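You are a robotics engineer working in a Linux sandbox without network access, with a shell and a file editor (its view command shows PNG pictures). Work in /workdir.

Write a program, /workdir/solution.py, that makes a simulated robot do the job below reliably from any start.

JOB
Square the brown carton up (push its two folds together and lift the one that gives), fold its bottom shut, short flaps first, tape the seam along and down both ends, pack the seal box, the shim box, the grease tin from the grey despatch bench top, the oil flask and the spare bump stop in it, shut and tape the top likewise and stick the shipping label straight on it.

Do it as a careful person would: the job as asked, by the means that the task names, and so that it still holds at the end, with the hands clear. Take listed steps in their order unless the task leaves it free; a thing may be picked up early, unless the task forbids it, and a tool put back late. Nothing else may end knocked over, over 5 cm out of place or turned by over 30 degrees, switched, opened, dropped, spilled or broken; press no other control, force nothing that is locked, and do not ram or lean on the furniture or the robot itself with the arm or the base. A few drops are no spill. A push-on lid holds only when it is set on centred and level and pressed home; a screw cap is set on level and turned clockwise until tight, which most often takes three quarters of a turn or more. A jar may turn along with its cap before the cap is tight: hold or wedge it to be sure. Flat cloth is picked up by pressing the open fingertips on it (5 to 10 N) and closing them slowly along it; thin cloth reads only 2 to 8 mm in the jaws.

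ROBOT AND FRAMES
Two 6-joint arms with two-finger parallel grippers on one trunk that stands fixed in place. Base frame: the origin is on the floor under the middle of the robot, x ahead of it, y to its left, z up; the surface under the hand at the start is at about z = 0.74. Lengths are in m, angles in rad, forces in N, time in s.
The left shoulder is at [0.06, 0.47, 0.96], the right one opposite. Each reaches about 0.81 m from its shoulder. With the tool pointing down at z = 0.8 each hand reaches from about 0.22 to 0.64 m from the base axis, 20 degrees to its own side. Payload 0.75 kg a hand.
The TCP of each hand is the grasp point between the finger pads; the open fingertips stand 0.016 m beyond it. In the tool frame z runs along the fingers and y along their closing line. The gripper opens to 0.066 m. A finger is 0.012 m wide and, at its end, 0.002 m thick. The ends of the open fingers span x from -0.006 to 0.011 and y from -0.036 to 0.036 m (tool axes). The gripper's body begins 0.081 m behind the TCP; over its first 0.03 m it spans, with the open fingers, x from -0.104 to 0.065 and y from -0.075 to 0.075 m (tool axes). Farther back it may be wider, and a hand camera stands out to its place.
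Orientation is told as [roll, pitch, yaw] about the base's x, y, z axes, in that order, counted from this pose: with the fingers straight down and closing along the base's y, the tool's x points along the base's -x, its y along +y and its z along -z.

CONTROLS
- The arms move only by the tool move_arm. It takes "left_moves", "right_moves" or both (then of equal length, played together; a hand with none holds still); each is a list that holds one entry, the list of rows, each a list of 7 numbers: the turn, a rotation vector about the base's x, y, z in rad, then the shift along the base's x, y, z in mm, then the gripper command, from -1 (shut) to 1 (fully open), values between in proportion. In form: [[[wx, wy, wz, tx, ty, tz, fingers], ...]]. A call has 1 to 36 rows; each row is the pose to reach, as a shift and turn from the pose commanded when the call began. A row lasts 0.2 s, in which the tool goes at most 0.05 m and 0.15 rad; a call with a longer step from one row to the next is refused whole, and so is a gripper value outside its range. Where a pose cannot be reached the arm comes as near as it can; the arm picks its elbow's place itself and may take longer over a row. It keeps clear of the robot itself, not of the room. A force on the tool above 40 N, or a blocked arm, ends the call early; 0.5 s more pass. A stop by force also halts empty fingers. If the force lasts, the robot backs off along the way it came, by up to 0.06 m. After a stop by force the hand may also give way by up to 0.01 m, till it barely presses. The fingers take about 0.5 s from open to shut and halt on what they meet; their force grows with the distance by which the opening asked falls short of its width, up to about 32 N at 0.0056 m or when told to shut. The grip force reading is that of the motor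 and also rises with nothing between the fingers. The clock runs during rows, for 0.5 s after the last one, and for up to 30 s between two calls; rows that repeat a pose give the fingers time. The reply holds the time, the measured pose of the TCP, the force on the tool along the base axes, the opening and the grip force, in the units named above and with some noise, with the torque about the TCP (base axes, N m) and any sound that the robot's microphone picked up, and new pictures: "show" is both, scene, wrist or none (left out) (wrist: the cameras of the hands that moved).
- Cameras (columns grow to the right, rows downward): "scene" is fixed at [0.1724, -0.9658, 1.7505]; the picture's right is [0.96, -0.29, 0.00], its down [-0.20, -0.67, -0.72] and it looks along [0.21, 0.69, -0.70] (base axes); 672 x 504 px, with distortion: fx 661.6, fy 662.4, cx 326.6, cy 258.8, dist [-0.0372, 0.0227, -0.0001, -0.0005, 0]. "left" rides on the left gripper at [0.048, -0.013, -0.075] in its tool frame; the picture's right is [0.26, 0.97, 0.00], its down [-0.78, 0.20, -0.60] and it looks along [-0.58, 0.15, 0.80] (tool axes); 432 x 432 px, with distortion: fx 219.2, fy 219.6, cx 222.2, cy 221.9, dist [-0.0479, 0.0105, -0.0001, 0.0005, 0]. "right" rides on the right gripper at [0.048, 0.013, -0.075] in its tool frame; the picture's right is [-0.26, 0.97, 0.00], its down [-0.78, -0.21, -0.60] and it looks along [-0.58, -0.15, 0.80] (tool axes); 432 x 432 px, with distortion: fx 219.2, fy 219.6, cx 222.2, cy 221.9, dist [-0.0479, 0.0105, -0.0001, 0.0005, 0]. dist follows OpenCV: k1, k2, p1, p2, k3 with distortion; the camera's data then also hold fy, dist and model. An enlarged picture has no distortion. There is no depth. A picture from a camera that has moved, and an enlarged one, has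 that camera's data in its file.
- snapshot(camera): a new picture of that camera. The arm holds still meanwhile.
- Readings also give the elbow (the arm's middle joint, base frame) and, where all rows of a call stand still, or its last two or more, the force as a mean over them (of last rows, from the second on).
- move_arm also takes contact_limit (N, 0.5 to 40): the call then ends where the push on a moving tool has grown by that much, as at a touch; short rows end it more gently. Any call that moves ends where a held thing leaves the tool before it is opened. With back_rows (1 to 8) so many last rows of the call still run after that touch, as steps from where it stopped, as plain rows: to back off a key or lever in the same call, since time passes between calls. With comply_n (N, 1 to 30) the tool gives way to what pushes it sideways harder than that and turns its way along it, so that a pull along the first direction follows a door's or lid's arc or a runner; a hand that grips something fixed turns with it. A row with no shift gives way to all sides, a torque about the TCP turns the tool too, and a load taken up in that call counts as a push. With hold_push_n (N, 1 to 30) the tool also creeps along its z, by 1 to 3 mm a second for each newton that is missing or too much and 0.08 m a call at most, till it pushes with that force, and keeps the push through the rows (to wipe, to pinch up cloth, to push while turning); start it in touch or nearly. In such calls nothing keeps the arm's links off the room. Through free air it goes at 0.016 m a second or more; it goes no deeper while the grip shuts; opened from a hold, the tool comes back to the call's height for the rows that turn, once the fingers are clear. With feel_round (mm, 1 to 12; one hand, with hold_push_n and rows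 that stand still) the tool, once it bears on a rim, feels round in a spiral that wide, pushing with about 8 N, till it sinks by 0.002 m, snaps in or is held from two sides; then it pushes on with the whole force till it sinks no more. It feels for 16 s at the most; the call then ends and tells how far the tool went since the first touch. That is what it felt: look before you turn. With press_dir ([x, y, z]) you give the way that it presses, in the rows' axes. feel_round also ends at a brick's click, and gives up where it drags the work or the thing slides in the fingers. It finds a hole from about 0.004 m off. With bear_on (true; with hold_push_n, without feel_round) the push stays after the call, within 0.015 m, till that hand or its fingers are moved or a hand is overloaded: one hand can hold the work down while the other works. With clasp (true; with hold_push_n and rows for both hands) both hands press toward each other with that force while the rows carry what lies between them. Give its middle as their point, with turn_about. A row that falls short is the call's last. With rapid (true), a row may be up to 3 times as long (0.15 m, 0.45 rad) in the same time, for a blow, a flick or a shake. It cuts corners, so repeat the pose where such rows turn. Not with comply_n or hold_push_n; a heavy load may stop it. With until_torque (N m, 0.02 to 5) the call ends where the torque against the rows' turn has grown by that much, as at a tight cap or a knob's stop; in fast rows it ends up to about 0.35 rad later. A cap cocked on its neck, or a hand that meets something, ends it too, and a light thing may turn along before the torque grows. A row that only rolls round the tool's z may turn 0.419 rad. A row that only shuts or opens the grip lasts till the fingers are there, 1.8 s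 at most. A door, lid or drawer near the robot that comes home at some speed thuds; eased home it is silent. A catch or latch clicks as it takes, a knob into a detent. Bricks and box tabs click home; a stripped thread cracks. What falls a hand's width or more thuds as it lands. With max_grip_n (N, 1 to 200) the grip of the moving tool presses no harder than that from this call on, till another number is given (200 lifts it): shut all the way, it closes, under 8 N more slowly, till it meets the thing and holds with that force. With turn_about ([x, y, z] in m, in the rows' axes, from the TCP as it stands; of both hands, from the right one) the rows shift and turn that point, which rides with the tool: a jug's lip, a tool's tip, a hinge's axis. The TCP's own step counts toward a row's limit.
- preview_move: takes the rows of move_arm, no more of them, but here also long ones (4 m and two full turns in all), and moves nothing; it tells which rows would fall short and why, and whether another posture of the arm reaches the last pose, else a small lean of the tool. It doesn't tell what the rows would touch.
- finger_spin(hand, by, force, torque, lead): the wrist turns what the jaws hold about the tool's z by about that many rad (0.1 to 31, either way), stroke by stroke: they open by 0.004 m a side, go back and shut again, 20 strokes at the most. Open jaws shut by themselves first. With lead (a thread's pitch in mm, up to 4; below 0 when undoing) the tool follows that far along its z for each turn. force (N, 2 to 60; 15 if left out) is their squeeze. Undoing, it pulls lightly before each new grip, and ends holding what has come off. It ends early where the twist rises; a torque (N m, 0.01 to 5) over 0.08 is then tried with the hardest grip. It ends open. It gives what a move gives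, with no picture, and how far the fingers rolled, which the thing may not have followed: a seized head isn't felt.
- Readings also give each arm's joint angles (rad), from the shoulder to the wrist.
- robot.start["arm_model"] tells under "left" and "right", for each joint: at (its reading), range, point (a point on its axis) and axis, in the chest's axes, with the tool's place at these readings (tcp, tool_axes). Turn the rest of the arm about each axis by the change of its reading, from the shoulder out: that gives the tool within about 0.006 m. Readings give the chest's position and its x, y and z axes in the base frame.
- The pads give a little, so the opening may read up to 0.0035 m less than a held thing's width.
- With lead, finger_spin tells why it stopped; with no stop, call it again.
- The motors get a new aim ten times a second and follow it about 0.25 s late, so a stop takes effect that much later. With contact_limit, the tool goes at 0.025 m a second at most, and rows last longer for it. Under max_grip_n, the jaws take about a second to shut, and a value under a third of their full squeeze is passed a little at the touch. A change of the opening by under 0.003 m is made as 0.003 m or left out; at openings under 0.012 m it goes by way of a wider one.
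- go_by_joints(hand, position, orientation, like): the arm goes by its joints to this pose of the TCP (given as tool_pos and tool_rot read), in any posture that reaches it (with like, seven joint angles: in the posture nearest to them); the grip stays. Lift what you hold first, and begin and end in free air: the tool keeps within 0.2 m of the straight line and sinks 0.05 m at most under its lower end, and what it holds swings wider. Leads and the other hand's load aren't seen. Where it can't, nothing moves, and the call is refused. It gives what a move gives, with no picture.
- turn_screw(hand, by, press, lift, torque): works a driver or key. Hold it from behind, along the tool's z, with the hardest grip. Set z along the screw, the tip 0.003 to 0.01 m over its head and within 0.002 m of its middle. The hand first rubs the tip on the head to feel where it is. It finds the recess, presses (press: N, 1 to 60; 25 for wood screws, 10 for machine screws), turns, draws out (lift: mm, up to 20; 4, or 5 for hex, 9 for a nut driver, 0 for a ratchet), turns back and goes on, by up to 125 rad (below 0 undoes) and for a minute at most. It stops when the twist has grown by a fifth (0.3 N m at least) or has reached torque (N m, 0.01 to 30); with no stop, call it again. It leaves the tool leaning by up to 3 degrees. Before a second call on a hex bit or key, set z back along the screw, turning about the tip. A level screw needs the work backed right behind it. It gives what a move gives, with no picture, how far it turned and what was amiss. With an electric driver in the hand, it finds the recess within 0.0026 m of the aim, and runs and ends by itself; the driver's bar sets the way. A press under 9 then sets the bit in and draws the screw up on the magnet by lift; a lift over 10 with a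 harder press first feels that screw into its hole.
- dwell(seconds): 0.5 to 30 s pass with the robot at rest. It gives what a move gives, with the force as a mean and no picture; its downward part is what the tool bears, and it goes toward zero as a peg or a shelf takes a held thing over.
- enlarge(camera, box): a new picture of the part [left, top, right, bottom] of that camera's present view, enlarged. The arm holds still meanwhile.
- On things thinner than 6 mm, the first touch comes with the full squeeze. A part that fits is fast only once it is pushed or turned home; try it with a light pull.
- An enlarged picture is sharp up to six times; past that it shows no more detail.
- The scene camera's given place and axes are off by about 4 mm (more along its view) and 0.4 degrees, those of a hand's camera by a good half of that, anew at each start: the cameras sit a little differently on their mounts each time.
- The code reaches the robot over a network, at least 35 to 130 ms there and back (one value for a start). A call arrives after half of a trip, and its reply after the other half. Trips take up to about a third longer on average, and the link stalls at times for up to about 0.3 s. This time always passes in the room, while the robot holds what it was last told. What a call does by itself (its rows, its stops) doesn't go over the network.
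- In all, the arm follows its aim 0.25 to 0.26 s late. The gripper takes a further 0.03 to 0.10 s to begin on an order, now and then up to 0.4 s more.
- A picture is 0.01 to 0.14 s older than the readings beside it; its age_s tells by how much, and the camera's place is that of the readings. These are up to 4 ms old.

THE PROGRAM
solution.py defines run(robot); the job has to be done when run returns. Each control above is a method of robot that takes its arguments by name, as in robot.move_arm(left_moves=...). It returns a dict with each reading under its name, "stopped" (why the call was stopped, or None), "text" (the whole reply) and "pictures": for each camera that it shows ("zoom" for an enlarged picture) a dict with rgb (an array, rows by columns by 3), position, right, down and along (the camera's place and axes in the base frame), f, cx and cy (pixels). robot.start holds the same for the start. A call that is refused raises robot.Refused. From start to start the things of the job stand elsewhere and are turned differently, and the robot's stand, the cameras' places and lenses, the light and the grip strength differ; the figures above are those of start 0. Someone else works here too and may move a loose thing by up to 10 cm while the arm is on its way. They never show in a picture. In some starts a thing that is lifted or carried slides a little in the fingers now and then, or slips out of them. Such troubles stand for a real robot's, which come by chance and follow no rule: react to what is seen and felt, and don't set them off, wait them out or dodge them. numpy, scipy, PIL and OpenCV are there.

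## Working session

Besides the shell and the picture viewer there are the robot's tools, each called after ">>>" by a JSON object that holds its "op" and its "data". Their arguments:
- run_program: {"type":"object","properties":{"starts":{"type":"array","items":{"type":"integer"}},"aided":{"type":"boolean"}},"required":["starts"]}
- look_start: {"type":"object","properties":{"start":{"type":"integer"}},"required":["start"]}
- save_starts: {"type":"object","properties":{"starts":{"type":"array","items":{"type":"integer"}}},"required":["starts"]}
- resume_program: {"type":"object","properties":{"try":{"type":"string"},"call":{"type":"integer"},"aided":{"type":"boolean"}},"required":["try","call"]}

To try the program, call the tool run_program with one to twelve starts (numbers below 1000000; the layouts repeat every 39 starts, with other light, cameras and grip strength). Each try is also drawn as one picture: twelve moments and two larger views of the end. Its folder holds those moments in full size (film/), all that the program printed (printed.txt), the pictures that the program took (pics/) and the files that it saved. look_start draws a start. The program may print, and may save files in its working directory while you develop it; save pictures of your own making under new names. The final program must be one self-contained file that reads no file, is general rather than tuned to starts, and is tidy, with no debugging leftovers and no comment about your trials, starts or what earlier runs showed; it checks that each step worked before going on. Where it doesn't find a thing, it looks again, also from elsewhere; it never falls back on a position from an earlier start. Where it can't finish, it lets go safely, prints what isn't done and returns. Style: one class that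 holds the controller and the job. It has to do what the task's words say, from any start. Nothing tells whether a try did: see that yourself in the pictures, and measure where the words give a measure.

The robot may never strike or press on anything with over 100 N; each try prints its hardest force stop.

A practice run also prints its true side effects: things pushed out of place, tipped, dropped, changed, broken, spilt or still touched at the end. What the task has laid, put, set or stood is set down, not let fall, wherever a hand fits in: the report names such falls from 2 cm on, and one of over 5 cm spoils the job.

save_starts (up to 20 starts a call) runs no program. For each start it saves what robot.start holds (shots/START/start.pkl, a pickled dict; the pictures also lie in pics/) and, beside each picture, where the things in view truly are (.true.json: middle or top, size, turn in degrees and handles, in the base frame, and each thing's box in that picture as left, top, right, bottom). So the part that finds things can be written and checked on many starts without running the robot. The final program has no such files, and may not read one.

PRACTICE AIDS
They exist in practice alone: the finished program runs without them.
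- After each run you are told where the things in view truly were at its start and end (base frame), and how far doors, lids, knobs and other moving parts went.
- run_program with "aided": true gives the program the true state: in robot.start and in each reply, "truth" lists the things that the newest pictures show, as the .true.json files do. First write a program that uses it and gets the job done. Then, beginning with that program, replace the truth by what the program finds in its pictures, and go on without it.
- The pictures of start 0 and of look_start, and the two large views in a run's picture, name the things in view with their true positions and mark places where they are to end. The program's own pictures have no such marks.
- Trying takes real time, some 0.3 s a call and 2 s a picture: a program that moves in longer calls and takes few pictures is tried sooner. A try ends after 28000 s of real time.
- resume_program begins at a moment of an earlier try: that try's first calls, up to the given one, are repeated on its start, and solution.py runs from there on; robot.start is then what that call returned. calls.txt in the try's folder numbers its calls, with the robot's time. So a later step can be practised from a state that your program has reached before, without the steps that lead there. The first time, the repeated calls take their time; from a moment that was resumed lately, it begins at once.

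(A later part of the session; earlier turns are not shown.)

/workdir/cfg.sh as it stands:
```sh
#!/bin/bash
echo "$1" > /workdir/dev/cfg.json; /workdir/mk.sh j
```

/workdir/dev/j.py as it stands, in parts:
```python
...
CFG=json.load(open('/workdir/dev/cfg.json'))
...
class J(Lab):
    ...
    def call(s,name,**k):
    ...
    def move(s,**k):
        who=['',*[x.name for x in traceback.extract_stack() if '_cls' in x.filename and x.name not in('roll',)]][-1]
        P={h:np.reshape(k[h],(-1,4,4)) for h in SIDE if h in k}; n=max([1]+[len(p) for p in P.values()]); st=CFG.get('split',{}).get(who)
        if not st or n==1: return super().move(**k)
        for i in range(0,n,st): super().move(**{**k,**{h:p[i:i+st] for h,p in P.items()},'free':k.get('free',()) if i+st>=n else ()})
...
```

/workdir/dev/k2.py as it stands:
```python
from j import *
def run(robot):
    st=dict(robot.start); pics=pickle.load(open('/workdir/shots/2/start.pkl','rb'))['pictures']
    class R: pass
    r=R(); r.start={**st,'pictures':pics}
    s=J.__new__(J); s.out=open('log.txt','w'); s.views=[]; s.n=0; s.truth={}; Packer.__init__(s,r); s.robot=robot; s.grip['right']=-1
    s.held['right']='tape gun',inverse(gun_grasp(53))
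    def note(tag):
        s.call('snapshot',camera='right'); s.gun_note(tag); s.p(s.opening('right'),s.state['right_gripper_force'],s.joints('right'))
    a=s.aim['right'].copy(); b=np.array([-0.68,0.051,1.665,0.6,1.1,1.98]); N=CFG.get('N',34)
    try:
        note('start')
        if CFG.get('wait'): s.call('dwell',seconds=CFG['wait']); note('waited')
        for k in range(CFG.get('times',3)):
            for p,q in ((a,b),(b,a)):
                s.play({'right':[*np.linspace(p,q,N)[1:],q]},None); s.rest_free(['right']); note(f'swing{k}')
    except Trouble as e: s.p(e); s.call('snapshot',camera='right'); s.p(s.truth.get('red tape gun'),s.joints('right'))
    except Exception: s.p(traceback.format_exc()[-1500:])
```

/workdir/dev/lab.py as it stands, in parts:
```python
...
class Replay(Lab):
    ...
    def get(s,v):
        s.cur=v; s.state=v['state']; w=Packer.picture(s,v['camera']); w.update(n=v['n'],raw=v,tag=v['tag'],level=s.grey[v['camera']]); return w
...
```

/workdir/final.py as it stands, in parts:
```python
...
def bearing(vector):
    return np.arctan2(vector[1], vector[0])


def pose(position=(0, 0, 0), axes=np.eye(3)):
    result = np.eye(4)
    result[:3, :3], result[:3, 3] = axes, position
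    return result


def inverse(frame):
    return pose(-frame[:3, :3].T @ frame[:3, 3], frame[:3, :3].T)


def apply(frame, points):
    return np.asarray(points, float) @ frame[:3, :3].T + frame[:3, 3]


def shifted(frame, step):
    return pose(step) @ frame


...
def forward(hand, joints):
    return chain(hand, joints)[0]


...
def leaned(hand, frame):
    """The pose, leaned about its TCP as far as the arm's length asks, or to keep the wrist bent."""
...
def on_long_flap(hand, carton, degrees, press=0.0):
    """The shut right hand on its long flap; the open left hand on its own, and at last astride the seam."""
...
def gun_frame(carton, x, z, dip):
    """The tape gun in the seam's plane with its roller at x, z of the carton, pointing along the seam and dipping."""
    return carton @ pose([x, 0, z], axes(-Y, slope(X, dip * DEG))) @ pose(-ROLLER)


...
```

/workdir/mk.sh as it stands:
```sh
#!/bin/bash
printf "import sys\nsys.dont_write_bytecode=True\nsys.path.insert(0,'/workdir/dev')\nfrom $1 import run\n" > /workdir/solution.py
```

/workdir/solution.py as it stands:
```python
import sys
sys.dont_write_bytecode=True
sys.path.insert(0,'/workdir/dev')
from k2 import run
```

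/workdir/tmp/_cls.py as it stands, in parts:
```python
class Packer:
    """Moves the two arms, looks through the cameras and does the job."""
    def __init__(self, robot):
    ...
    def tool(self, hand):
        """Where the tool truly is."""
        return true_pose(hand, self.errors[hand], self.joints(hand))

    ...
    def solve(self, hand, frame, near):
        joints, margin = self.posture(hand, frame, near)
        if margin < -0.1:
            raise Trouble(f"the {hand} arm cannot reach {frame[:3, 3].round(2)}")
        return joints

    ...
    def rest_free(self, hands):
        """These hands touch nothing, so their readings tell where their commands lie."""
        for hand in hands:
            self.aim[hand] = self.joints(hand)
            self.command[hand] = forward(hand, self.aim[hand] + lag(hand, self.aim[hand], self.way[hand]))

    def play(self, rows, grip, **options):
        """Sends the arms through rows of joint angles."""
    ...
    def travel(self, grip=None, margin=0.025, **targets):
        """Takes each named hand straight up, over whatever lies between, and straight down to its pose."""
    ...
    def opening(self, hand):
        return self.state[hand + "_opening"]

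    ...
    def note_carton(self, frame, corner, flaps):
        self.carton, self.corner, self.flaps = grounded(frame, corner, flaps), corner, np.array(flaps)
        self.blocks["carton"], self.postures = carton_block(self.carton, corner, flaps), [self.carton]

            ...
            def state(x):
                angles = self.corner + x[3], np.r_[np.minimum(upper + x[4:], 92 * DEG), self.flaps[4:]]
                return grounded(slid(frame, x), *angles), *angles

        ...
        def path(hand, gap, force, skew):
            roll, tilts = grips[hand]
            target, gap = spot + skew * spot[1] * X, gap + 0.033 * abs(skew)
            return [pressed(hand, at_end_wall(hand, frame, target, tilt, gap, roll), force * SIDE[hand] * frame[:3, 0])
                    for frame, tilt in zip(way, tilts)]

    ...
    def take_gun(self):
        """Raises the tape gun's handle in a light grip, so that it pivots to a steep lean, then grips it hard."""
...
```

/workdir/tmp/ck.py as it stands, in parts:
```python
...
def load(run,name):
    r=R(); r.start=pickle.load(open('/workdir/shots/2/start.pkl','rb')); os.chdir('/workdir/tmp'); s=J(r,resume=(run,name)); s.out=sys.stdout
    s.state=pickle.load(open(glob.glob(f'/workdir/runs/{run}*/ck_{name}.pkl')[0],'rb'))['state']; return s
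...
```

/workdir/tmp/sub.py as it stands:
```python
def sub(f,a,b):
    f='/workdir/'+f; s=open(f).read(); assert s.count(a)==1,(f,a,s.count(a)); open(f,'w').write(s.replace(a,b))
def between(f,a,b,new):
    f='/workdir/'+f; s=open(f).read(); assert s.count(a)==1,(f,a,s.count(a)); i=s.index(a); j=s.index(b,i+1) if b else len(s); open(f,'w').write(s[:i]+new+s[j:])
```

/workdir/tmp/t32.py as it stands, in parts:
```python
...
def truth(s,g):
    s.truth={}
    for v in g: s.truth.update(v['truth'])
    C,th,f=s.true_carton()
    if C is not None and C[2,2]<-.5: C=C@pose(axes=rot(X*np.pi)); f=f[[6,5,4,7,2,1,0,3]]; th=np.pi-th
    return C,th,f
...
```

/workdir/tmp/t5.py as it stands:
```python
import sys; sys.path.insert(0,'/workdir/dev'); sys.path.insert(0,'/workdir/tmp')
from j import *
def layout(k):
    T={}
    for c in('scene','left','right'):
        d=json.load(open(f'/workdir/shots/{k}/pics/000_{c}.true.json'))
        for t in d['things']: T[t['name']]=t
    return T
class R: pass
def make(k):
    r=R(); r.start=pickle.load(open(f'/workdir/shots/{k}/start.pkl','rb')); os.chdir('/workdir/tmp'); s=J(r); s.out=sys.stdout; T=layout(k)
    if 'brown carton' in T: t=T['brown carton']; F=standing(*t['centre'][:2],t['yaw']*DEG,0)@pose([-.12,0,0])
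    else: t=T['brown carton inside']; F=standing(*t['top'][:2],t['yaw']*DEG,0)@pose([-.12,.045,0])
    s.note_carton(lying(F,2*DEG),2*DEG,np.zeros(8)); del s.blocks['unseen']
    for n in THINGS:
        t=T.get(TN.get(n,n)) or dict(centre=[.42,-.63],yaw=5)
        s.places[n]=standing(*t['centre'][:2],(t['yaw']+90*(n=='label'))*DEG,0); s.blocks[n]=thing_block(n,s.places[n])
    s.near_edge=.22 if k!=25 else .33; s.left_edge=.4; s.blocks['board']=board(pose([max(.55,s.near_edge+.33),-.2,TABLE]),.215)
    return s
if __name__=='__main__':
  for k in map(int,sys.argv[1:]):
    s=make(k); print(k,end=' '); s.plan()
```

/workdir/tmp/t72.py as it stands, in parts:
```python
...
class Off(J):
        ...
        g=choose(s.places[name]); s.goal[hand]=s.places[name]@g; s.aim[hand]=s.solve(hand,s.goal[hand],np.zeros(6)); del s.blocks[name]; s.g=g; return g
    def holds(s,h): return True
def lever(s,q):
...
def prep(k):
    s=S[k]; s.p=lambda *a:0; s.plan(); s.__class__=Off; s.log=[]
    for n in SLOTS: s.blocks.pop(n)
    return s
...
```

```bash
cd /workdir/tmp; cat ck.py | head -30; cat > t90.py <<'E'
from t72 import *
for k in (2,4):
    s=prep(k); print(k,s.places['tape gun'][:2,3],bearing(s.places['tape gun'][:,0])/DEG)
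    s.note_carton(s.work_place,np.pi/2,np.r_[SHUT,OPEN]); s.aim['left']=s.solve('left',on_long_flap('left',s.carton,90),np.zeros(6))
    s.take_gun(); s.log=[]; print('lean',np.degrees(np.arcsin(s.g[0,2])),[w[:3,3] for w in s.gun_way])
    s.goal['right']=gun_frame(s.carton,-.07,.125,66)@inverse(s.held['right'][1]); s.aim['right']=s.solve('right',s.goal['right'],s.aim['right'])
    s.aim['left']=s.solve('left',pose([.26,.24,1.06],TOOL_DOWN),np.zeros(6))
    s.travel(right=leaned("right", shifted(s.gun_way[-1], 0.03 * Z)))
    for r in s.log:
        print(len(r))
        for q in (r[::4]+r[-1:]):
            T=forward('right',q); G=T@s.held['right'][1]; print('  ',q,T[:3,3],'roller',apply(G,ROLLER),'gun z',G[:3,2].round(2),'tail',apply(G,[-.153,-.0165,.029]))
E
python3 t90.py
```

```text
from t5 import *
def load(run,name):
    r=R(); r.start=pickle.load(open('/workdir/shots/2/start.pkl','rb')); os.chdir('/workdir/tmp'); s=J(r,resume=(run,name)); s.out=sys.stdout
    s.state=pickle.load(open(glob.glob(f'/workdir/runs/{run}*/ck_{name}.pkl')[0],'rb'))['state']; return s
def load1(run,name):
    f=glob.glob(f'/workdir/runs/{run}/ck_{name}.pkl')[0]; r=R(); r.start=pickle.load(open('/workdir/shots/2/start.pkl','rb')); s=J.__new__(J); s.robot=r; s.views=[]; s.out=sys.stdout
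    s.__dict__.update(pickle.load(open(f,'rb'))); feet(s); return s
import re
def surveys():
    seen={}
    for f in sorted(glob.glob('/workdir/runs/*/ck_survey.pkl')):
        if int(f.split('/')[-2][:3])>=85: seen[int(re.search(r'start(\d+)',f).group(1))%39]=f.split('/')[-2]
    return {k:load1(seen[k],'survey') for k in sorted(seen)}
def limits(s,work,place,top=3):
    got=[]; 
    g=sweep.__globals__; old=g['sweep']
    def sw(poses,points):
        for i,(h,f) in enumerate(poses):
            q,m=joints_for(h,f); mid,r=arm_balls(h,q); got.append((m/7,f'{i}{h[0]}:joint{np.argmin(np.r_[q-JOINT_LOW,JOINT_HIGH-q])%6+1}'))
            for n in ("label","tape gun","board","stand"): got.append(((block_gap(s.blocks[n],mid)-r).min(),f'{i}{h[0]}:{n}'))
        pts=np.reshape(points,(-1,3))
        for n in ("label","tape gun","board","stand"): got.append((block_gap(s.blocks[n],pts).min(),f'carton:{n}'))
        return old(poses,points)
    g['sweep']=sw; work(place); g['sweep']=old
    return ' '.join(f'{n} {v*1e3:.0f}' for v,n in sorted(got)[:top] if v<.02)
2 [ 0.493 -0.638] 14.0Traceback (most recent call last):
  File "/workdir/tmp/t90.py", line 5, in <module>
    s.take_gun(); s.log=[]; print('lean',np.degrees(np.arcsin(s.g[0,2])),[w[:3,3] for w in s.gun_way])
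    ~~~~~~~~~~^^
  File "/workdir/tmp/_cls.py", line 1026, in take_gun
    self.spot("tape gun")
    ~~~~~~~~~^^^^^^^^^^^^
  File "/workdir/tmp/_cls.py", line 410, in spot
    if self.find_near(name, self.look(hand, target, places), self.places[name]) is not None:
                            ~~~~~~~~~^^^^^^^^^^^^^^^^^^^^^^
  File "/workdir/tmp/_cls.py", line 271, in look
    return [self.picture(hand)]
            ~~~~~~~~~~~~^^^^^^
  File "/workdir/dev/lab.py", line 32, in picture
    v=super().picture(camera,box); v['n']=s.n
  File "/workdir/tmp/_cls.py", line 214, in picture
    picture = next(iter(reply["pictures"].values()))
                        ~~~~~^^^^^^^^^^^^
KeyError: 'pictures'
```

```bash
cd /workdir/tmp; sed -i 's/    def holds(s,h): return True/    def holds(s,h): return True\n    def spot(s,n): return s.places[n]/' t72.py; python3 t90.py
```

```text
2 [ 0.493 -0.638] 14.0
lean 40.00000000000001 [array([ 0.456, -0.664,  0.765]), array([ 0.457, -0.664,  0.785]), array([ 0.46 , -0.663,  0.805]), array([ 0.465, -0.662,  0.824]), array([ 0.465, -0.662,  0.874])]
2
   [ 1.288  0.1    1.114 -0.509  1.366  0.021] [ 0.282 -0.047  1.211] roller [ 0.323 -0.079  1.032] gun z [-0.49 -0.87  0.03] tail [ 0.238 -0.024  1.31 ]
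   [ 1.287  0.143  0.965 -0.5    1.46  -0.028] [ 0.282 -0.047  1.236] roller [ 0.323 -0.08   1.057] gun z [-0.49 -0.87  0.03] tail [ 0.239 -0.024  1.335]
33
   [ 1.227  0.14   0.989 -0.466  1.447  0.034] [ 0.302 -0.057  1.227] roller [ 0.331 -0.086  1.045] gun z [-0.56 -0.83  0.02] tail [ 0.266 -0.035  1.33 ]
   [ 0.985  0.125  1.081 -0.33   1.396  0.284] [ 0.376 -0.109  1.195] roller [ 0.365 -0.11   1.009] gun z [-0.82 -0.58  0.03] tail [ 0.366 -0.095  1.305]
   [ 0.744  0.11   1.174 -0.194  1.345  0.534] [ 0.437 -0.175  1.166] roller [ 0.403 -0.132  0.987] gun z [-0.97 -0.23  0.1 ] tail [ 0.446 -0.182  1.276]
   [ 0.502  0.095  1.267 -0.059  1.294  0.784] [ 0.482 -0.251  1.139] roller [ 0.452 -0.16   0.979] gun z [-0.96  0.14  0.24] tail [ 0.498 -0.287  1.242]
   [0.26  0.08  1.36  0.077 1.243 1.034] [ 0.51  -0.335  1.115] roller [ 0.513 -0.204  0.982] gun z [-0.79  0.46  0.41] tail [ 0.516 -0.398  1.206]
   [0.019 0.065 1.453 0.213 1.192 1.284] [ 0.522 -0.422  1.094] roller [ 0.578 -0.277  0.991] gun z [-0.48  0.64  0.6 ] tail [ 0.502 -0.501  1.169]
   [-0.223  0.051  1.545  0.348  1.141  1.534] [ 0.517 -0.51   1.076] roller [ 0.632 -0.384  1.002] gun z [-0.13  0.61  0.78] tail [ 0.463 -0.588  1.134]
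   [-0.465  0.036  1.638  0.484  1.09   1.784] [ 0.495 -0.596  1.061] roller [ 0.657 -0.522  1.008] gun z [0.15 0.38 0.91] tail [ 0.41  -0.653  1.104]
   [-0.646  0.025  1.708  0.586  1.051  1.972] [ 0.468 -0.657  1.051] roller [ 0.648 -0.637  1.007] gun z [0.25 0.11 0.96] tail [ 0.366 -0.688  1.085]
   [-0.646  0.025  1.708  0.586  1.051  1.972] [ 0.468 -0.657  1.051] roller [ 0.648 -0.637  1.007] gun z [0.25 0.11 0.96] tail [ 0.366 -0.688  1.085]
7
   [-0.647  0.041  1.772  0.618  0.986  1.914] [ 0.468 -0.657  1.027] roller [ 0.648 -0.636  0.983] gun z [0.24 0.11 0.96] tail [ 0.367 -0.688  1.06 ]
   [-0.649  0.171  1.963  0.816  0.751  1.617] [ 0.468 -0.655  0.928] roller [ 0.649 -0.632  0.886] gun z [0.23 0.11 0.97] tail [ 0.367 -0.688  0.96 ]
   [-0.65   0.219  1.995  0.888  0.702  1.522] [ 0.469 -0.655  0.903] roller [ 0.649 -0.631  0.862] gun z [0.23 0.11 0.97] tail [ 0.368 -0.688  0.935]
4 [ 0.398 -0.697] 4.0
lean 40.00000000000001 [array([ 0.357, -0.716,  0.765]), array([ 0.358, -0.716,  0.785]), array([ 0.361, -0.716,  0.805]), array([ 0.367, -0.716,  0.824]), array([ 0.367, -0.716,  0.874])]
3
   [ 1.349  0.089  1.115 -0.542  1.406  0.266] [ 0.26  -0.046  1.215] roller [ 0.286 -0.062  1.031] gun z [-0.61 -0.79 -0.04] tail [ 0.226 -0.029  1.319]
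   [ 1.354  0.174  0.778 -0.551  1.547  0.127] [ 0.261 -0.045  1.283] roller [ 0.296 -0.052  1.1  ] gun z [-0.58 -0.81 -0.11] tail [ 0.221 -0.035  1.386]
37
   [ 1.289  0.167  0.813 -0.513  1.53   0.172] [ 0.283 -0.054  1.273] roller [ 0.31  -0.058  1.088] gun z [-0.64 -0.76 -0.1 ] tail [ 0.248 -0.043  1.378]
   [ 1.028  0.139  0.951 -0.362  1.463  0.354] [ 0.364 -0.102  1.233] roller [ 0.358 -0.089  1.047] gun z [-0.84 -0.54 -0.03] tail [ 0.352 -0.097  1.343]
   [ 0.767  0.111  1.089 -0.211  1.396  0.536] [ 0.43  -0.17   1.194] roller [ 0.402 -0.125  1.015] gun z [-0.97 -0.24  0.07] tail [ 0.436 -0.18   1.304]
   [ 0.506  0.082  1.226 -0.06   1.329  0.718] [ 0.477 -0.252  1.157] roller [ 0.447 -0.165  0.995] gun z [-0.97  0.09  0.2 ] tail [ 0.492 -0.285  1.262]
   [0.245 0.054 1.364 0.091 1.261 0.899] [ 0.504 -0.341  1.124] roller [ 0.496 -0.216  0.985] gun z [-0.84  0.39  0.37] tail [ 0.514 -0.399  1.218]
   [-0.016  0.026  1.502  0.242  1.194  1.081] [ 0.509 -0.432  1.094] roller [ 0.547 -0.286  0.984] gun z [-0.59  0.59  0.55] tail [ 0.499 -0.51   1.173]
   [-0.277 -0.003  1.64   0.393  1.127  1.263] [ 0.495 -0.522  1.068] roller [ 0.591 -0.383  0.988] gun z [-0.27  0.63  0.73] tail [ 0.454 -0.604  1.13 ]
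   [-0.537 -0.031  1.778  0.544  1.06   1.444] [ 0.464 -0.605  1.045] roller [ 0.613 -0.508  0.991] gun z [0.02 0.49 0.87] tail [ 0.388 -0.673  1.09 ]
   [-0.798 -0.059  1.916  0.695  0.993  1.626] [ 0.415 -0.681  1.024] roller [ 0.596 -0.653  0.988] gun z [0.18 0.21 0.96] tail [ 0.314 -0.715  1.055]
   [-0.994 -0.081  2.02   0.808  0.942  1.762] [ 0.368 -0.729  1.009] roller [ 0.549 -0.762  0.979] gun z [ 0.18 -0.04  0.98] tail [ 0.259 -0.729  1.033]
   [-0.994 -0.081  2.02   0.808  0.942  1.762] [ 0.368 -0.729  1.009] roller [ 0.549 -0.762  0.979] gun z [ 0.18 -0.04  0.98] tail [ 0.259 -0.729  1.033]
5
   [-0.994 -0.048  2.073  0.852  0.88   1.688] [ 0.367 -0.729  0.984] roller [ 0.548 -0.764  0.953] gun z [ 0.18 -0.04  0.98] tail [ 0.259 -0.729  1.008]
   [-0.993  0.095  2.193  1.044  0.712  1.41 ] [ 0.365 -0.731  0.907] roller [ 0.545 -0.768  0.874] gun z [ 0.19 -0.04  0.98] tail [ 0.257 -0.729  0.932]
   [-0.993  0.095  2.193  1.044  0.712  1.41 ] [ 0.365 -0.731  0.907] roller [ 0.545 -0.768  0.874] gun z [ 0.19 -0.04  0.98] tail [ 0.257 -0.729  0.932]
```

```bash
cd /workdir; python3 - <<'E'
import sys; sys.path.insert(0,'tmp')
from sub import *
sub('dev/k2.py',"b=np.array([-0.68,0.051,1.665,0.6,1.1,1.98])","b=np.array(CFG['b'])")
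sub('dev/k2.py',"        note('start')\n","        s.way['right']=np.array([-1,1,-1,1,1,-1.]); s.rest_free(['right'])\n")
E
./cfg.sh '{"N":33,"times":1,"b":[-0.65,0.045,1.66,0.595,1.10,1.955]}'; ./mk.sh k2
```

```text
(no output)
```

>>> {"op": "resume_program", "data": {"try": "146_start41", "call": 288, "aided": true}}

```text
start 41: the program ran to its end; ended at 552 s after 4 calls; force stops 0; side effects: w gun is still touched; picture: runs/152_start41/film.png
truly, at the start (base frame, m): brown carton middle [0.467, -0.152, 0.742], turned -82.0 degrees; seal box middle [0.264, -0.027, 0.756], turned -80.0 degrees; brown carton inside top [0.423, -0.158, 0.828], turned -82.0 degrees; shim box middle [0.372, 0.038, 0.751], turned -115.0 degrees; grease tin middle [0.492, 0.081, 0.753], turned 123.0 degrees; oil flask middle [0.451, 0.197, 0.755], turned 121.0 degrees; spare bump stop middle [0.304, 0.198, 0.76], turned -138.0 degrees; shipping label middle [0.616, 0.122, 0.815], turned -86.0 degrees; brown carton left bottom flap middle [0.373, -0.13, 0.749], turned to 0.0 degrees (shut 90.0, open 0.0); brown carton front bottom flap middle [0.374, -0.165, 0.742], turned to 0.0 degrees (shut 90.0, open 0.0); brown carton left wall middle [0.462, -0.117, 0.749], turned to 2.0 degrees (shut 90.0, open 0.0); brown carton back bottom flap middle [0.397, -0.333, 0.752], turned to 0.0 degrees (shut 90.0, open 0.0); brown carton left top flap middle [0.551, -0.105, 0.749], turned to 0.0 degrees (shut 90.0, open 0.0); brown carton back wall middle [0.49, -0.321, 0.752], turned to 178.0 degrees (shut 90.0, open 0.0); brown carton front top flap middle [0.56, -0.139, 0.742], turned to 0.0 degrees (shut 90.0, open 0.0); brown carton right bottom flap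 middle [0.406, -0.368, 0.745], turned to -0.0 degrees (shut 90.0, open 0.0)
truly, at the end (base frame, m): brown carton middle [0.336, -0.187, 0.876], turned -24.0 degrees; seal box middle [0.521, 0.279, 0.756], turned -26.0 degrees; brown carton inside top [0.372, -0.108, 0.921], turned -24.0 degrees; shim box middle [0.267, 0.297, 0.751], turned -125.0 degrees; grease tin middle [0.428, 0.319, 0.753], turned -159.0 degrees; oil flask middle [0.451, 0.197, 0.755], turned 121.0 degrees; spare bump stop middle [0.261, 0.177, 0.76], turned 69.0 degrees; shipping label middle [0.616, 0.122, 0.815], turned -86.0 degrees; red tape gun middle [0.298, -0.08, 1.208], turned -25.0 degrees; brown carton left bottom flap middle [0.302, -0.079, 0.923], turned to 90.9 degrees (shut 90.0, open 0.0); brown carton front bottom flap middle [0.354, -0.148, 0.927], turned to 90.3 degrees (shut 90.0, open 0.0); brown carton back bottom flap middle [0.395, -0.071, 0.927], turned to 90.4 degrees (shut 90.0, open 0.0); brown carton left wall middle [0.264, -0.06, 0.876], turned to 87.8 degrees (shut 90.0, open 0.0); brown carton back wall middle [0.413, -0.032, 0.876], turned to 92.2 degrees (shut 90.0, open 0.0); brown carton right bottom flap middle [0.447, -0.14, 0.92], turned to 95.0 degrees (shut 90.0, open 0.0); brown carton left top flap middle [0.264, -0.06, 0.787], turned to 0.0 degrees (shut 90.0, open 0.0)
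truly, parts that move: brown carton left bottom flap turns from 90 (shut) to 0 (open) degrees: 0 at the start, 0 to 90.9 on the way, 90.9 at the end; brown carton front bottom flap turns from 90 (shut) to 0 (open) degrees: 0 at the start, 0 to 90.3 on the way, 90.3 at the end; brown carton left wall turns from 90 (shut) to 0 (open) degrees: 2 at the start, 2 to 87.8 on the way, 87.8 at the end; brown carton back bottom flap turns from 90 (shut) to 0 (open) degrees: 0 at the start, 0 to 90.4 on the way, 90.4 at the end; brown carton left top flap turns from 90 (shut) to 0 (open) degrees: 0 at the start, 0 to 0 on the way, 0 at the end; brown carton back wall turns from 90 (shut) to 0 (open) degrees: 178 at the start, 92.2 to 178 on the way, 92.2 at the end; brown carton front top flap turns from 90 (shut) to 0 (open) degrees: 0 at the start, 0 to 0 on the way, 0 at the end; brown carton right bottom flap turns from 90 (shut) to 0 (open) degrees: -0 at the start, -0 to 95 on the way, 95 at the end
```

```bash
cd /workdir; cat runs/152_start41/log.txt; for r in 126 127 128 129 130 131 132 133; do echo == $r; tail -n 12 runs/${r}_start43/log.txt | cut -c1-170; done
```

```text
[2 545] swing0 gun in hand [-3.3  5.4 -2.1 -2.   0.9  3.8]
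[2 545] 0.0218 23.0 [-0.649  0.055  1.637  0.571  1.131  1.964]
[4 552] swing0 gun in hand [-4.6  7.7  3.6 -2.2 -2.7  3.4]
[4 552] 0.0218 22.3 [ 1.25   0.055  1.025 -0.403  1.45  -0.139]
== 126
== 127
== 128
[64 681] R [ 0.253 -0.05   1.383] e[0. 0. 0.] F[ -3 -10 -17] o0.0220
[64 681]  gun in hand [-2.7 -5.8  0.4  0.8  2.  -1.4]
[64 681] [ 0.397 -0.698  0.74 ] 4.0
[64 681] [ 1.301  0.049  0.824 -0.531  1.23   0.073] [-0.965  0.084  2.203  0.991  0.722  1.377]
== 129
[74 688] R [ 0.54  -0.375  1.074] e[ 287. -325. -310.] F[2 0 0] o0.0220
[74 688]  gun in hand [-6.1 -1.2 -1.4  2.2 -0.5 -4.3]
[76 690] R [ 0.532 -0.472  1.025] e[ 279. -423. -359.] F[ 3  0 -1] o0.0220
[76 690]  gun in hand [-7.5 -3.1 -2.5  1.4 -1.1 -4.9]
[78 691] R [ 0.501 -0.562  0.981] e[ 248. -512. -403.] F[ 5 -3 -2] o0.0220
[78 691]  gun in hand [-7.7 -5.6 -3.6  2.6 -1.4 -4.8]
[80 692] R [ 0.45 -0.64  0.94] e[ 196. -591. -444.] F[ 6 -4 -4] o0.0220
[80 692]  gun in hand [-8.  -9.3 -3.3  3.9 -1.2 -4.9]
[82 694] R [ 0.382 -0.703  0.904] e[ 129. -653. -479.] F[ 6 -7 -7] o0.0220
[82 694]  gun in hand [ -5.5 -12.9  -0.6   2.7  -2.1  -4.4]
[84 695] R [ 0.363 -0.715  0.896] e[ 110. -665. -488.] F[ 5 -8 -7] o0.0220
[84 695]  gun in hand [ -5.6 -13.9  -0.1   0.7  -2.5  -4.7]
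== 130
[64 681] R [ 0.253 -0.05   1.383] e[0. 0. 0.] F[ -3 -10 -17] o0.0220
[64 681]  gun in hand [-2.7 -5.8  0.4  0.8  2.  -1.4]
[64 681] [ 0.397 -0.698  0.74 ] 4.0
[64 681] [ 1.301  0.049  0.824 -0.531  1.23   0.073] [-0.965  0.084  2.203  0.991  0.722  1.377]
[66 688] R [ 0.382 -0.702  0.905] e[ 129. -653. -478.] F[ 4 -6 -6] o0.0220
[66 688]  gun in hand [ -5.5 -13.   -0.8   3.1  -2.   -4.4]
[68 689] R [ 0.363 -0.714  0.896] e[ 110. -664. -487.] F[ 5 -7 -7] o0.0220
[68 689]  gun in hand [ -5.1 -13.9   0.7   0.6  -2.6  -4.5]
== 131
[64 687] a move was stopped (stopped in row 25 (right hand): the held thing left the tool; the commanded pose is now the measured one)
[65 687] R [ 0.536 -0.458  1.033] e[0. 0. 0.] F[3 0 1] o0.0000
[65 687]  gun in hand [  11.7   35.2 -269.3  124.8  -10.6   46.7]
== 132
[64 681] R [ 0.253 -0.05   1.383] e[0. 0. 0.] F[ -3 -10 -17] o0.0220
[64 681]  gun in hand [-2.7 -5.8  0.4  0.8  2.  -1.4]
[65 688] a move was stopped (stopped in row 30 (right hand): the held thing left the tool; the commanded pose is now the measured one)
[66 688] R [ 0.494 -0.578  0.973] e[0. 0. 0.] F[-1  1 -1] o0.0000
[66 688]  gun in hand [  77.6 -200.1   66.1   63.5   37.1  -10.5]
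== 133
[95 724] 0.9 lever -59 grip 32.9 o 0.022 gun in hand [-16.5 -11.   -4.1   2.5  -0.4  -6.1]
[97 745] 20 lever -59 grip 32.2 o 0.022 gun in hand [-16.4 -10.6  -4.8   3.   -0.2  -5.7]
[99 748] 0.6 lever -32 grip 32.4 o 0.022 gun in hand [-15.8  -1.3  -4.3   1.8   0.3  -5.7]
[101 752] 1 lever -61 grip 33.0 o 0.022 gun in hand [-14.2 -13.6  -2.2   1.   -0.8  -5.5]
[103 756] 0.6 lever -32 grip 32.8 o 0.022 gun in hand [-15.6  -1.3  -3.9   1.2   0.6  -6.2]
[105 760] 1 lever -61 grip 32.7 o 0.022 gun in hand [-14.2 -13.7  -1.9   1.   -0.8  -5.6]
[107 764] 0.6 lever -32 grip 32.8 o 0.022 gun in hand [-16.   -2.5  -4.1   2.6   0.9  -5.8]
[109 768] 1 lever -61 grip 33.0 o 0.022 gun in hand [-14.5 -13.8  -1.4   0.8  -0.8  -5.6]
[112 777] 0 lever 25 grip 32.7 o 0.022 gun in hand [-13.   -5.   -3.1   1.4   2.7  -4.8]
[115 786] 1 lever -61 grip 32.3 o 0.0216 gun in hand [-14.9 -14.    0.8   0.9  -3.   -5.4]
[118 796] 0 lever 24 grip 31.9 o 0.0216 gun in hand [-16.2  -4.9   0.3   1.1   0.9  -4. ]
[121 804] 1 lever -61 grip 31.6 o 0.0216 gun in hand [-17.6 -13.3  -0.3   4.   -2.2  -5.7]tail: cannot open 'runs/126_start43/log.txt' for reading: No such file or directory
tail: cannot open 'runs/127_start43/log.txt' for reading: No such file or directory
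```

```bash
cd /workdir; cp final.py solution.py; head -n 22 runs/133_start43/log.txt | cut -c1-150; head -n 14 runs/129_start43/log.txt | cut -c1-150; grep -h "^\[.*sight" runs/1[0-2]*/log.txt | cut -c1-90 | awk '{$1="";$2=""; print}' | sed 's/err.*//' | tail -60 | tr '\n' ';'
```

```text
[65 684] 0.4 lever -8 grip 32.6 o 0.022 gun in hand [-3.6 -0.4  0.5  1.   0.7 -4.5]
[67 687] 0 lever 25 grip 32.4 o 0.022 gun in hand [-4.1 -5.6 -0.3  1.3  2.  -2.9]
[69 690] 0.4 lever -7 grip 33.3 o 0.022 gun in hand [-3.8 -0.5  0.1  2.6  0.9 -3.9]
[71 694] 0 lever 25 grip 32.9 o 0.022 gun in hand [-4.3 -5.5 -0.8  1.6  2.1 -3. ]
[73 697] 0.4 lever -7 grip 32.5 o 0.022 gun in hand [-7.  -0.5 -0.   0.1  3.3 -5.2]
[75 700] 0 lever 25 grip 32.8 o 0.022 gun in hand [-7.2 -5.5 -0.5  0.3  4.7 -4. ]
[77 703] 0.4 lever -7 grip 32.8 o 0.022 gun in hand [-6.7 -0.   0.1  1.   3.  -5.4]
[79 706] 0 lever 24 grip 32.3 o 0.022 gun in hand [-6.7 -5.3 -0.3  0.1  4.6 -3.8]
[81 710] 0.4 lever -6 grip 33.0 o 0.022 gun in hand [-12.6  -0.3  -0.8   0.3   3.9  -5.3]
[83 713] 0 lever 24 grip 32.0 o 0.022 gun in hand [-12.5  -5.2  -1.9   1.5   4.6  -4.4]
[85 716] 0.4 lever -7 grip 32.6 o 0.022 gun in hand [-12.3   0.3  -1.6   2.4   3.8  -5.9]
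[87 718] 0.5 lever -19 grip 32.7 o 0.022 gun in hand [-13.5  -0.2  -2.9   1.4   3.3  -5.8]
[89 720] 0.6 lever -31 grip 32.5 o 0.022 gun in hand [-15.7  -1.9  -3.3   0.8   3.1  -5.7]
[91 721] 0.7 lever -43 grip 32.9 o 0.022 gun in hand [-16.5  -3.9  -4.6   2.    0.4  -5.6]
[93 723] 0.8 lever -53 grip 32.7 o 0.022 gun in hand [-17.4  -6.9  -5.3   2.5  -0.1  -5.9]
[95 724] 0.9 lever -59 grip 32.9 o 0.022 gun in hand [-16.5 -11.   -4.1   2.5  -0.4  -6.1]
[97 745] 20 lever -59 grip 32.2 o 0.022 gun in hand [-16.4 -10.6  -4.8   3.   -0.2  -5.7]
[99 748] 0.6 lever -32 grip 32.4 o 0.022 gun in hand [-15.8  -1.3  -4.3   1.8   0.3  -5.7]
[101 752] 1 lever -61 grip 33.0 o 0.022 gun in hand [-14.2 -13.6  -2.2   1.   -0.8  -5.5]
[103 756] 0.6 lever -32 grip 32.8 o 0.022 gun in hand [-15.6  -1.3  -3.9   1.2   0.6  -6.2]
[105 760] 1 lever -61 grip 32.7 o 0.022 gun in hand [-14.2 -13.7  -1.9   1.   -0.8  -5.6]
[107 764] 0.6 lever -32 grip 32.8 o 0.022 gun in hand [-16.   -2.5  -4.1   2.6   0.9  -5.8]
[64 681] R [ 0.253 -0.05   1.383] e[0. 0. 0.] F[ -3 -10 -17] o0.0220
[64 681]  gun in hand [-3.2 -5.6  0.1  1.3  1.8 -1.7]
[64 681] [ 0.397 -0.698  0.74 ] 4.0
[64 681] [ 1.301  0.049  0.824 -0.531  1.23   0.073] [-0.965  0.084  2.203  0.991  0.722  1.377]
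[66 682] R [ 0.342 -0.066  1.316] e[ 89. -17. -68.] F[0 1 1] o0.0220
[66 682]  gun in hand [-2.9 -4.   0.5  0.2  1.8 -2. ]
[68 684] R [ 0.421 -0.116  1.25 ] e[ 168.  -66. -134.] F[1 1 1] o0.0220
[68 684]  gun in hand [-2.8 -2.7  3.  -8.   0.7 -2.7]
[70 685] R [ 0.483 -0.19   1.187] e[ 230. -140. -197.] F[0 1 2] o0.0220
[70 685]  gun in hand [-3.5 -0.7  0.9  2.2  1.6 -3.6]
[72 686] R [ 0.524 -0.278  1.129] e[ 271. -229. -255.] F[0 1 1] o0.0220
[72 686]  gun in hand [-4.4 -0.2  0.   0.6  0.6 -4.5]
[74 688] R [ 0.54  -0.375  1.074] e[ 287. -325. -310.] F[2 0 0] o0.0220
[74 688]  gun in hand [-6.1 -1.2 -1.4  2.2 -0.5 -4.3]
  sight 0.80 [ 2.9 0.1 -0.3 -0.9 -12.9 0. ] ;  sight 0.82 [ -2.4 0.6 1. -0.2 -12.5 -0.5] ;  sight 0.80 [ -7.2 -0.2 1. -0.4 -13.4 -0.2] ;  sight 0.74 [ 0. 1.1 -5.4 -0.1 -11.8 -0.2] ;  sight 0.72 [ 1.4 1. -5.3 -0.1 -11.9 -0. ] ;  sight 0.83 [-10. 0.9 0.3 -0.1 -15.2 -0.1] ;  sight 0.81 [ 2.7 -0.5 -0.9 -0. -14.8 -0.1] ;  sight 0.83 [ -0.3 -2.5 -1.5 -0.1 -12.7 -0.2] ;  sight 0.81 [ 0.2 -3.1 -2.3 -0.3 -13.4 -0.1] ;  sight 0.82 [ 1. -1.4 -2.2 -0.1 -12.3 -0.5] ;  sight 0.76 [ -4.6 -0.5 0. 0. -13.1 -0. ] ;  sight 0.81 [ -1.2 0. -2.2 -0.2 -11.1 -0.1] ;  sight 0.82 [ -6.9 -0.1 -3.4 0. -10.1 0.2] ;  sight 0.80 [ -8.4 0.5 2.7 -0.4 -15.1 0.4] ;  sight 0.85 [ -6.3 -0.3 -4.7 -0. -10.6 -0.1] ;  sight 0.82 [ -3.4 0.5 -2.7 0. -12.4 -0.3] ;  sight 0.82 [ -0.8 -2.4 -0.2 -0.2 -13.2 -0.5] ;  sight 0.79 [ 4.5 -2.6 -0.4 -0. -13. -0.2] ;  sight 0.76 [ 2.4 -1.4 2.4 -0.4 -15.7 -0.5] ;  sight 0.76 [ 2.6 -1.1 -3.5 0.2 -11.2 -0.5] ;  sight 0.72 [ -1.8 0.9 -1. 0.1 -11.9 -0.1] ;  sight 0.75 [ -2.5 -1.4 -0.8 -0. -11.8 -0.1] ;  sight 0.82 [ -4.5 -0. -3.1 0.1 -10.1 -0.2] ;  sight 0.83 [ -2.7 0.2 0.2 -0.1 -12.9 -0.1] ;  sight 0.68 [ -7.5 -0.6 -0.6 0. -13.7 -0.2] ;  sight 0.69 [ -4.9 -1.3 -1.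 -0.2 -13.9 -0.1] ;  sight 0.68 [ -9.6 -1.2 -5.8 -0.1 -10.2 -0.1] ;  sight 0.72 [-2.8 -0.2 -5.4 0.3 -9.9 -0.3] ;  sight 0.68 [ 1.7 -2.6 -0.1 -0.4 -13. -0.2] ;  sight 0.83 [ -3.2 -0.8 -3.2 -0.2 -12. -0.5] ;  sight 0.80 [ -5.4 -0.7 -3.9 -0.1 -11.4 -0.5] ;  sight 0.87 [ 0.9 -0.7 -0.6 -0.2 -14. -0.1] ;  sight 0.80 [ -1.4 -0.1 -1.2 -0.3 -12.5 -0.3] ;  sight 0.79 [ 1.6 -3. 0.3 -0. -13.6 -0.5] ;  sight 0.79 [ -0. -2.1 -2.9 -0. -11.6 -0.4] ;  sight 0.84 [ -6.5 -1.7 -2.8 -0.3 -10.8 -0.4] ;  sight 0.84 [ -9.5 -1.7 -4. -0.2 -10.4 -0.4] ;  sight 0.83 [-7.5 -1.3 -5.1 -0.1 -9.7 -0.4] ;  sight 0.83 [ -8.6 -1.8 -4.1 0.4 -10. -0.4] ;  sight 0.84 [ -6.8 -2. -4.1 -0.1 -10. -0.4] ;  sight 0.84 [ -3.6 1. 0.7 -0.2 -14.8 -0.2] ;  sight 0.84 [ 0.6 1.1 -0.8 0.1 -12.1 0.2] ;  sight 0.68 [-8.9 -1.7 -4.2 0.4 -9.3 -0.5] ;  sight 0.72 [-9.8 -1.9 -5.1 0.7 -9.8 -0.2] ;  sight 0.65 [ 2. 0.9 -2.1 -0.1 -13. -0.4] ;  sight 0.83 [ -8.8 -1.6 -2.1 -0.1 -11.2 -0.5] ;  sight 0.84 [ -7. -1.4 -2.6 -0.2 -10.9 -0.5] ;  sight 0.84 [ -6.2 -1.4 -3.2 -0.2 -10.6 -0.4] ;  sight 0.80 [ -6.2 -0.2 11.2 -0.2 -19.1 -0.4] ;  sight 0.82 [ -1.6 0. 0.3 -0.2 -13.3 -0.1] ;  sight 0.69 [ 2.5 0.9 -3.4 0.3 -12.4 -0.4] ;  sight 0.64 [ -4.1 -0.5 -2.3 0.2 -12.2 -0.5] ;  sight 0.85 [ -4.8 -0.3 -4. 0. -11.7 -0.1] ;  sight 0.63 [ -6.6 -2. 0.2 -0.5 -13.4 -0.4] ;  sight 0.65 [ -5.4 -2.7 0.3 -0.5 -14.1 -0.5] ;  sight 0.81 [ 0.4 -1.7 -1.8 0.1 -12.2 -0.3] ;  sight 0.78 [ -1.5 -0.2 -0.2 -0.1 -13.7 -0. ] ;  sight 0.79 [ -5.7 0.5 0.4 -0.1 -14.7 -0.2] ;  sight 0.83 [ -4.9 -0.8 -4.5 0.1 -10.9 -0.4] ;  sight 0.84 [ -1.8 -0.2 -2.1 0.1 -12.3 -0.4] ;
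```

```bash
cd /workdir; cat > dev/k3.py <<'E'
from j import *
def run(robot):
    st=dict(robot.start); pics=pickle.load(open('/workdir/shots/2/start.pkl','rb'))['pictures']
    class R: pass
    r=R(); r.start={**st,'pictures':pics}
    s=J.__new__(J); s.out=open('log.txt','w'); s.views=[]; s.n=0; s.truth={}; Packer.__init__(s,r); s.robot=robot; s.grip['left']=-1
    def note(tag):
        s.call('snapshot',camera='left'); t=s.truth['oil flask']
        s.p(tag,(apply(inverse(s.tool('left')),np.array(t['centre']))*1e3).round(0),t['tilt'],t['yaw'],s.opening('left'),s.state['left_gripper_force'])
    a=s.aim['left'].copy(); b=np.array(CFG['b']); N=CFG.get('N',12)
    try:
        if CFG.get('force'): s.move(grip={'left':-1},rest=3,options={'max_grip_n':CFG['force']})
        for k in range(CFG.get('times',3)):
            for p,q in ((a,b),(b,a)):
                s.play({'left':[*np.linspace(p,q,N)[1:],q]},None); s.rest_free(['left']); note(f'swing{k}')
    except Trouble as e: s.p(e); s.call('snapshot',camera='left'); s.p(s.truth.get('oil flask'),s.tool('left')[:3,3])
    except Exception: s.p(traceback.format_exc()[-1500:])
E
./cfg.sh '{"N":11,"times":8,"b":[0.796,0.475,0.993,-0.22,1.162,-0.293]}'; ./mk.sh k3
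```

```text
(no output)
```

>>> {"op": "resume_program", "data": {"try": "146_start40", "call": 509, "aided": true}}

```text
start 40: the program ran to its end; ended at 897 s after 2 calls; force stops 0; side effects: w kit oil was dropped, not set down; oil flask was let fall 16 cm into its place; picture: runs/153_start40/film.png
truly, at the start (base frame, m): brown carton middle [0.47, -0.115, 0.742], turned -90.0 degrees; seal box middle [0.458, 0.29, 0.756], turned 162.0 degrees; brown carton inside top [0.425, -0.115, 0.828], turned -90.0 degrees; shim box middle [0.424, 0.106, 0.751], turned -175.0 degrees; grease tin middle [0.337, 0.213, 0.753], turned -52.0 degrees; oil flask middle [0.44, 0.193, 0.755], turned -93.0 degrees; spare bump stop middle [0.54, 0.072, 0.76], turned 147.0 degrees; shipping label middle [0.625, 0.145, 0.815], turned -90.0 degrees; brown carton left bottom flap middle [0.38, -0.08, 0.749], turned to 0.0 degrees (shut 90.0, open 0.0); label feeder middle [0.651, 0.145, 0.777], turned -90.0 degrees; brown carton front bottom flap middle [0.376, -0.115, 0.742], turned to 0.0 degrees (shut 90.0, open 0.0); brown carton left wall middle [0.47, -0.08, 0.749], turned to 2.0 degrees (shut 90.0, open 0.0); brown carton back bottom flap middle [0.376, -0.285, 0.752], turned to 0.0 degrees (shut 90.0, open 0.0); brown carton right bottom flap middle [0.38, -0.32, 0.745], turned to -0.0 degrees (shut 90.0, open 0.0); brown carton back wall middle [0.47, -0.285, 0.752], turned to 178.0 degrees (shut 90.0, open 0.0); brown carton left top flap middle [0.56, -0.08, 0.749], turned to 0.0 degrees (shut 90.0, open 0.0)
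truly, at the end (base frame, m): brown carton middle [0.483, 0.023, 0.792], turned -77.0 degrees; shim box middle [0.377, -0.087, 0.758], turned 102.0 degrees; oil flask middle [0.494, 0.091, 0.755], turned -80.0 degrees; spare bump stop middle [0.556, 0.265, 0.76], turned 103.0 degrees; shipping label middle [0.625, 0.145, 0.815], turned -90.0 degrees; brown carton front top flap middle [0.484, 0.023, 0.886], turned to -0.8 degrees (shut 90.0, open 0.0); brown carton back top flap middle [0.317, -0.022, 0.886], turned to 2.6 degrees (shut 90.0, open 0.0); brown carton right top flap middle [0.427, -0.118, 0.882], turned to 0.1 degrees (shut 90.0, open 0.0); brown carton left top flap middle [0.372, 0.119, 0.882], turned to 0.1 degrees (shut 90.0, open 0.0); brown carton right wall middle [0.427, -0.118, 0.792], turned to 87.7 degrees (shut 90.0, open 0.0); brown carton back wall middle [0.315, -0.022, 0.792], turned to 92.3 degrees (shut 90.0, open 0.0); brown carton left wall middle [0.372, 0.119, 0.792], turned to 87.7 degrees (shut 90.0, open 0.0); label feeder middle [0.651, 0.145, 0.777], turned -90.0 degrees; brown carton right bottom flap middle [0.416, -0.077, 0.746], turned to 89.9 degrees (shut 90.0, open 0.0); brown carton front bottom flap middle [0.441, 0.013, 0.742], turned to 90.2 degrees (shut 90.0, open 0.0); brown carton left bottom flap middle [0.383, 0.077, 0.746], turned to 89.9 degrees (shut 90.0, open 0.0)
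truly, parts that move: brown carton left bottom flap turns from 90 (shut) to 0 (open) degrees: 0 at the start, 0 to 89.9 on the way, 89.9 at the end; brown carton front bottom flap turns from 90 (shut) to 0 (open) degrees: 0 at the start, 0 to 90.2 on the way, 90.2 at the end; brown carton left wall turns from 90 (shut) to 0 (open) degrees: 2 at the start, 2 to 87.7 on the way, 87.7 at the end; brown carton back bottom flap turns from 90 (shut) to 0 (open) degrees: 0 at the start, 0 to 0 on the way, 0 at the end; brown carton right bottom flap turns from 90 (shut) to 0 (open) degrees: -0 at the start, -0 to 89.9 on the way, 89.9 at the end; brown carton back wall turns from 90 (shut) to 0 (open) degrees: 178 at the start, 92.3 to 178 on the way, 92.3 at the end; brown carton left top flap turns from 90 (shut) to 0 (open) degrees: 0 at the start, 0 to 0.1 on the way, 0.1 at the end; brown carton back top flap turns from 90 (shut) to 0 (open) degrees: 2.6 at the start, 2.6 to 2.6 on the way, 2.6 at the end
```

```bash
cd /workdir; cp final.py solution.py; cat runs/153_start40/log.txt
```

```text
[1 897] a move was stopped (stopped in row 9 (left hand): the held thing left the tool; the commanded pose is now the measured one)
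[2 897] {'name': 'oil flask', 'centre': [0.494, 0.091, 0.755], 'size': [0.094, 0.044, 0.03], 'yaw': -80.0, 'tilt': 180, 'foot_top_z': [0.74, 0.77]} [0.52  0.107 1.05 ]
```

```bash
cd /workdir; python3 - <<'E'
import sys; sys.path.insert(0,'tmp')
from sub import *
sub('dev/k3.py',"        for k in range(","""        if CFG.get('steps'):
            for q in np.linspace(a,b,N)[1:]:
                s.play({'left':[q]},None); note('step'); s.p(s.tool('left')[:3,3],s.truth['oil flask']['centre'],s.truth['oil flask']['foot_top_z'])
            s.play({'left':[*np.linspace(b,a,N)[1:],a]},None); note('back')
        for k in range(""")
E
./cfg.sh '{"N":11,"times":4,"steps":1,"b":[0.796,0.475,0.993,-0.22,1.162,-0.293]}'; ./mk.sh k3
```

```text
(no output)
```

>>> {"op": "resume_program", "data": {"try": "146_start40", "call": 509, "aided": true}}

```text
start 40: the program ran to its end; ended at 900 s after 12 calls; force stops 0; side effects: w kit oil was dropped, not set down; oil flask was let fall 16 cm into its place; picture: runs/154_start40/film.png
truly, at the start (base frame, m): brown carton middle [0.47, -0.115, 0.742], turned -90.0 degrees; seal box middle [0.458, 0.29, 0.756], turned 162.0 degrees; brown carton inside top [0.425, -0.115, 0.828], turned -90.0 degrees; shim box middle [0.424, 0.106, 0.751], turned -175.0 degrees; grease tin middle [0.337, 0.213, 0.753], turned -52.0 degrees; oil flask middle [0.44, 0.193, 0.755], turned -93.0 degrees; spare bump stop middle [0.54, 0.072, 0.76], turned 147.0 degrees; shipping label middle [0.625, 0.145, 0.815], turned -90.0 degrees; brown carton left bottom flap middle [0.38, -0.08, 0.749], turned to 0.0 degrees (shut 90.0, open 0.0); label feeder middle [0.651, 0.145, 0.777], turned -90.0 degrees; brown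 carton front bottom flap middle [0.376, -0.115, 0.742], turned to 0.0 degrees (shut 90.0, open 0.0); brown carton left wall middle [0.47, -0.08, 0.749], turned to 2.0 degrees (shut 90.0, open 0.0); brown carton back bottom flap middle [0.376, -0.285, 0.752], turned to 0.0 degrees (shut 90.0, open 0.0); brown carton right bottom flap middle [0.38, -0.32, 0.745], turned to -0.0 degrees (shut 90.0, open 0.0); brown carton back wall middle [0.47, -0.285, 0.752], turned to 178.0 degrees (shut 90.0, open 0.0); brown carton left top flap middle [0.56, -0.08, 0.749], turned to 0.0 degrees (shut 90.0, open 0.0)
truly, at the end (base frame, m): brown carton middle [0.488, 0.02, 0.792], turned -79.0 degrees; seal box middle [0.359, -0.004, 0.762], turned 99.0 degrees; shim box middle [0.378, -0.086, 0.758], turned 100.0 degrees; spare bump stop middle [0.57, 0.29, 0.76], turned 75.0 degrees; shipping label middle [0.625, 0.145, 0.815], turned -90.0 degrees; brown carton front top flap middle [0.489, 0.021, 0.886], turned to -0.8 degrees (shut 90.0, open 0.0); brown carton back top flap middle [0.321, -0.019, 0.886], turned to 2.6 degrees (shut 90.0, open 0.0); brown carton right top flap middle [0.428, -0.119, 0.882], turned to 0.1 degrees (shut 90.0, open 0.0); brown carton left top flap middle [0.38, 0.12, 0.882], turned to 0.1 degrees (shut 90.0, open 0.0); label feeder middle [0.651, 0.145, 0.777], turned -90.0 degrees; brown carton left wall middle [0.38, 0.12, 0.792], turned to 87.7 degrees (shut 90.0, open 0.0); brown carton right wall middle [0.428, -0.119, 0.792], turned to 87.7 degrees (shut 90.0, open 0.0); brown carton back wall middle [0.319, -0.02, 0.792], turned to 92.3 degrees (shut 90.0, open 0.0); brown carton left bottom flap middle [0.39, 0.078, 0.746], turned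 to 89.9 degrees (shut 90.0, open 0.0); brown carton front bottom flap middle [0.446, 0.012, 0.742], turned to 90.2 degrees (shut 90.0, open 0.0); brown carton right bottom flap middle [0.418, -0.077, 0.746], turned to 89.9 degrees (shut 90.0, open 0.0)
truly, parts that move: brown carton left bottom flap turns from 90 (shut) to 0 (open) degrees: 0 at the start, 0 to 89.9 on the way, 89.9 at the end; brown carton front bottom flap turns from 90 (shut) to 0 (open) degrees: 0 at the start, 0 to 90.2 on the way, 90.2 at the end; brown carton left wall turns from 90 (shut) to 0 (open) degrees: 2 at the start, 2 to 87.7 on the way, 87.7 at the end; brown carton back bottom flap turns from 90 (shut) to 0 (open) degrees: 0 at the start, 0 to 0 on the way, 0 at the end; brown carton right bottom flap turns from 90 (shut) to 0 (open) degrees: -0 at the start, -0 to 89.9 on the way, 89.9 at the end; brown carton back wall turns from 90 (shut) to 0 (open) degrees: 178 at the start, 92.3 to 178 on the way, 92.3 at the end; brown carton left top flap turns from 90 (shut) to 0 (open) degrees: 0 at the start, 0 to 0.1 on the way, 0.1 at the end; brown carton back top flap turns from 90 (shut) to 0 (open) degrees: 2.6 at the start, 2.6 to 2.6 on the way, 2.6 at the end
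```

```bash
cd /workdir; cp final.py solution.py; cat runs/154_start40/log.txt
```

```text
[2 895] step [-4.  0. 14.] 3 -19.0 0.0456 8.4
[2 895] [0.578 0.32  0.865] [0.584, 0.316, 0.852] [0.834, 0.869]
[4 896] step [-5.  1. 13.] 6 -25.0 0.0456 8.0
[4 896] [0.577 0.289 0.885] [0.584, 0.286, 0.873] [0.852, 0.893]
[6 896] step [-4. -0. 14.] 9 -31.0 0.0456 8.1
[6 896] [0.575 0.259 0.906] [0.581, 0.255, 0.894] [0.871, 0.917]
[8 897] step [-4.  1. 14.] 13 -37.0 0.0456 7.9
[8 897] [0.573 0.232 0.928] [0.58, 0.228, 0.916] [0.891, 0.941]
[10 898] step [ 3. -3. 38.] 12 -44.0 0.0456 8.1
[10 898] [0.567 0.204 0.949] [0.574, 0.197, 0.912] [0.887, 0.936]
[11 900] a move was stopped (stopped in row 1 (left hand): the held thing left the tool; the commanded pose is now the measured one)
[12 900] {'name': 'oil flask', 'centre': [0.431, 0.256, 0.762], 'size': [0.094, 0.044, 0.03], 'yaw': 104.0, 'tilt': 90, 'foot_top_z': [0.74, 0.784]} [0.559 0.178 0.976]
```

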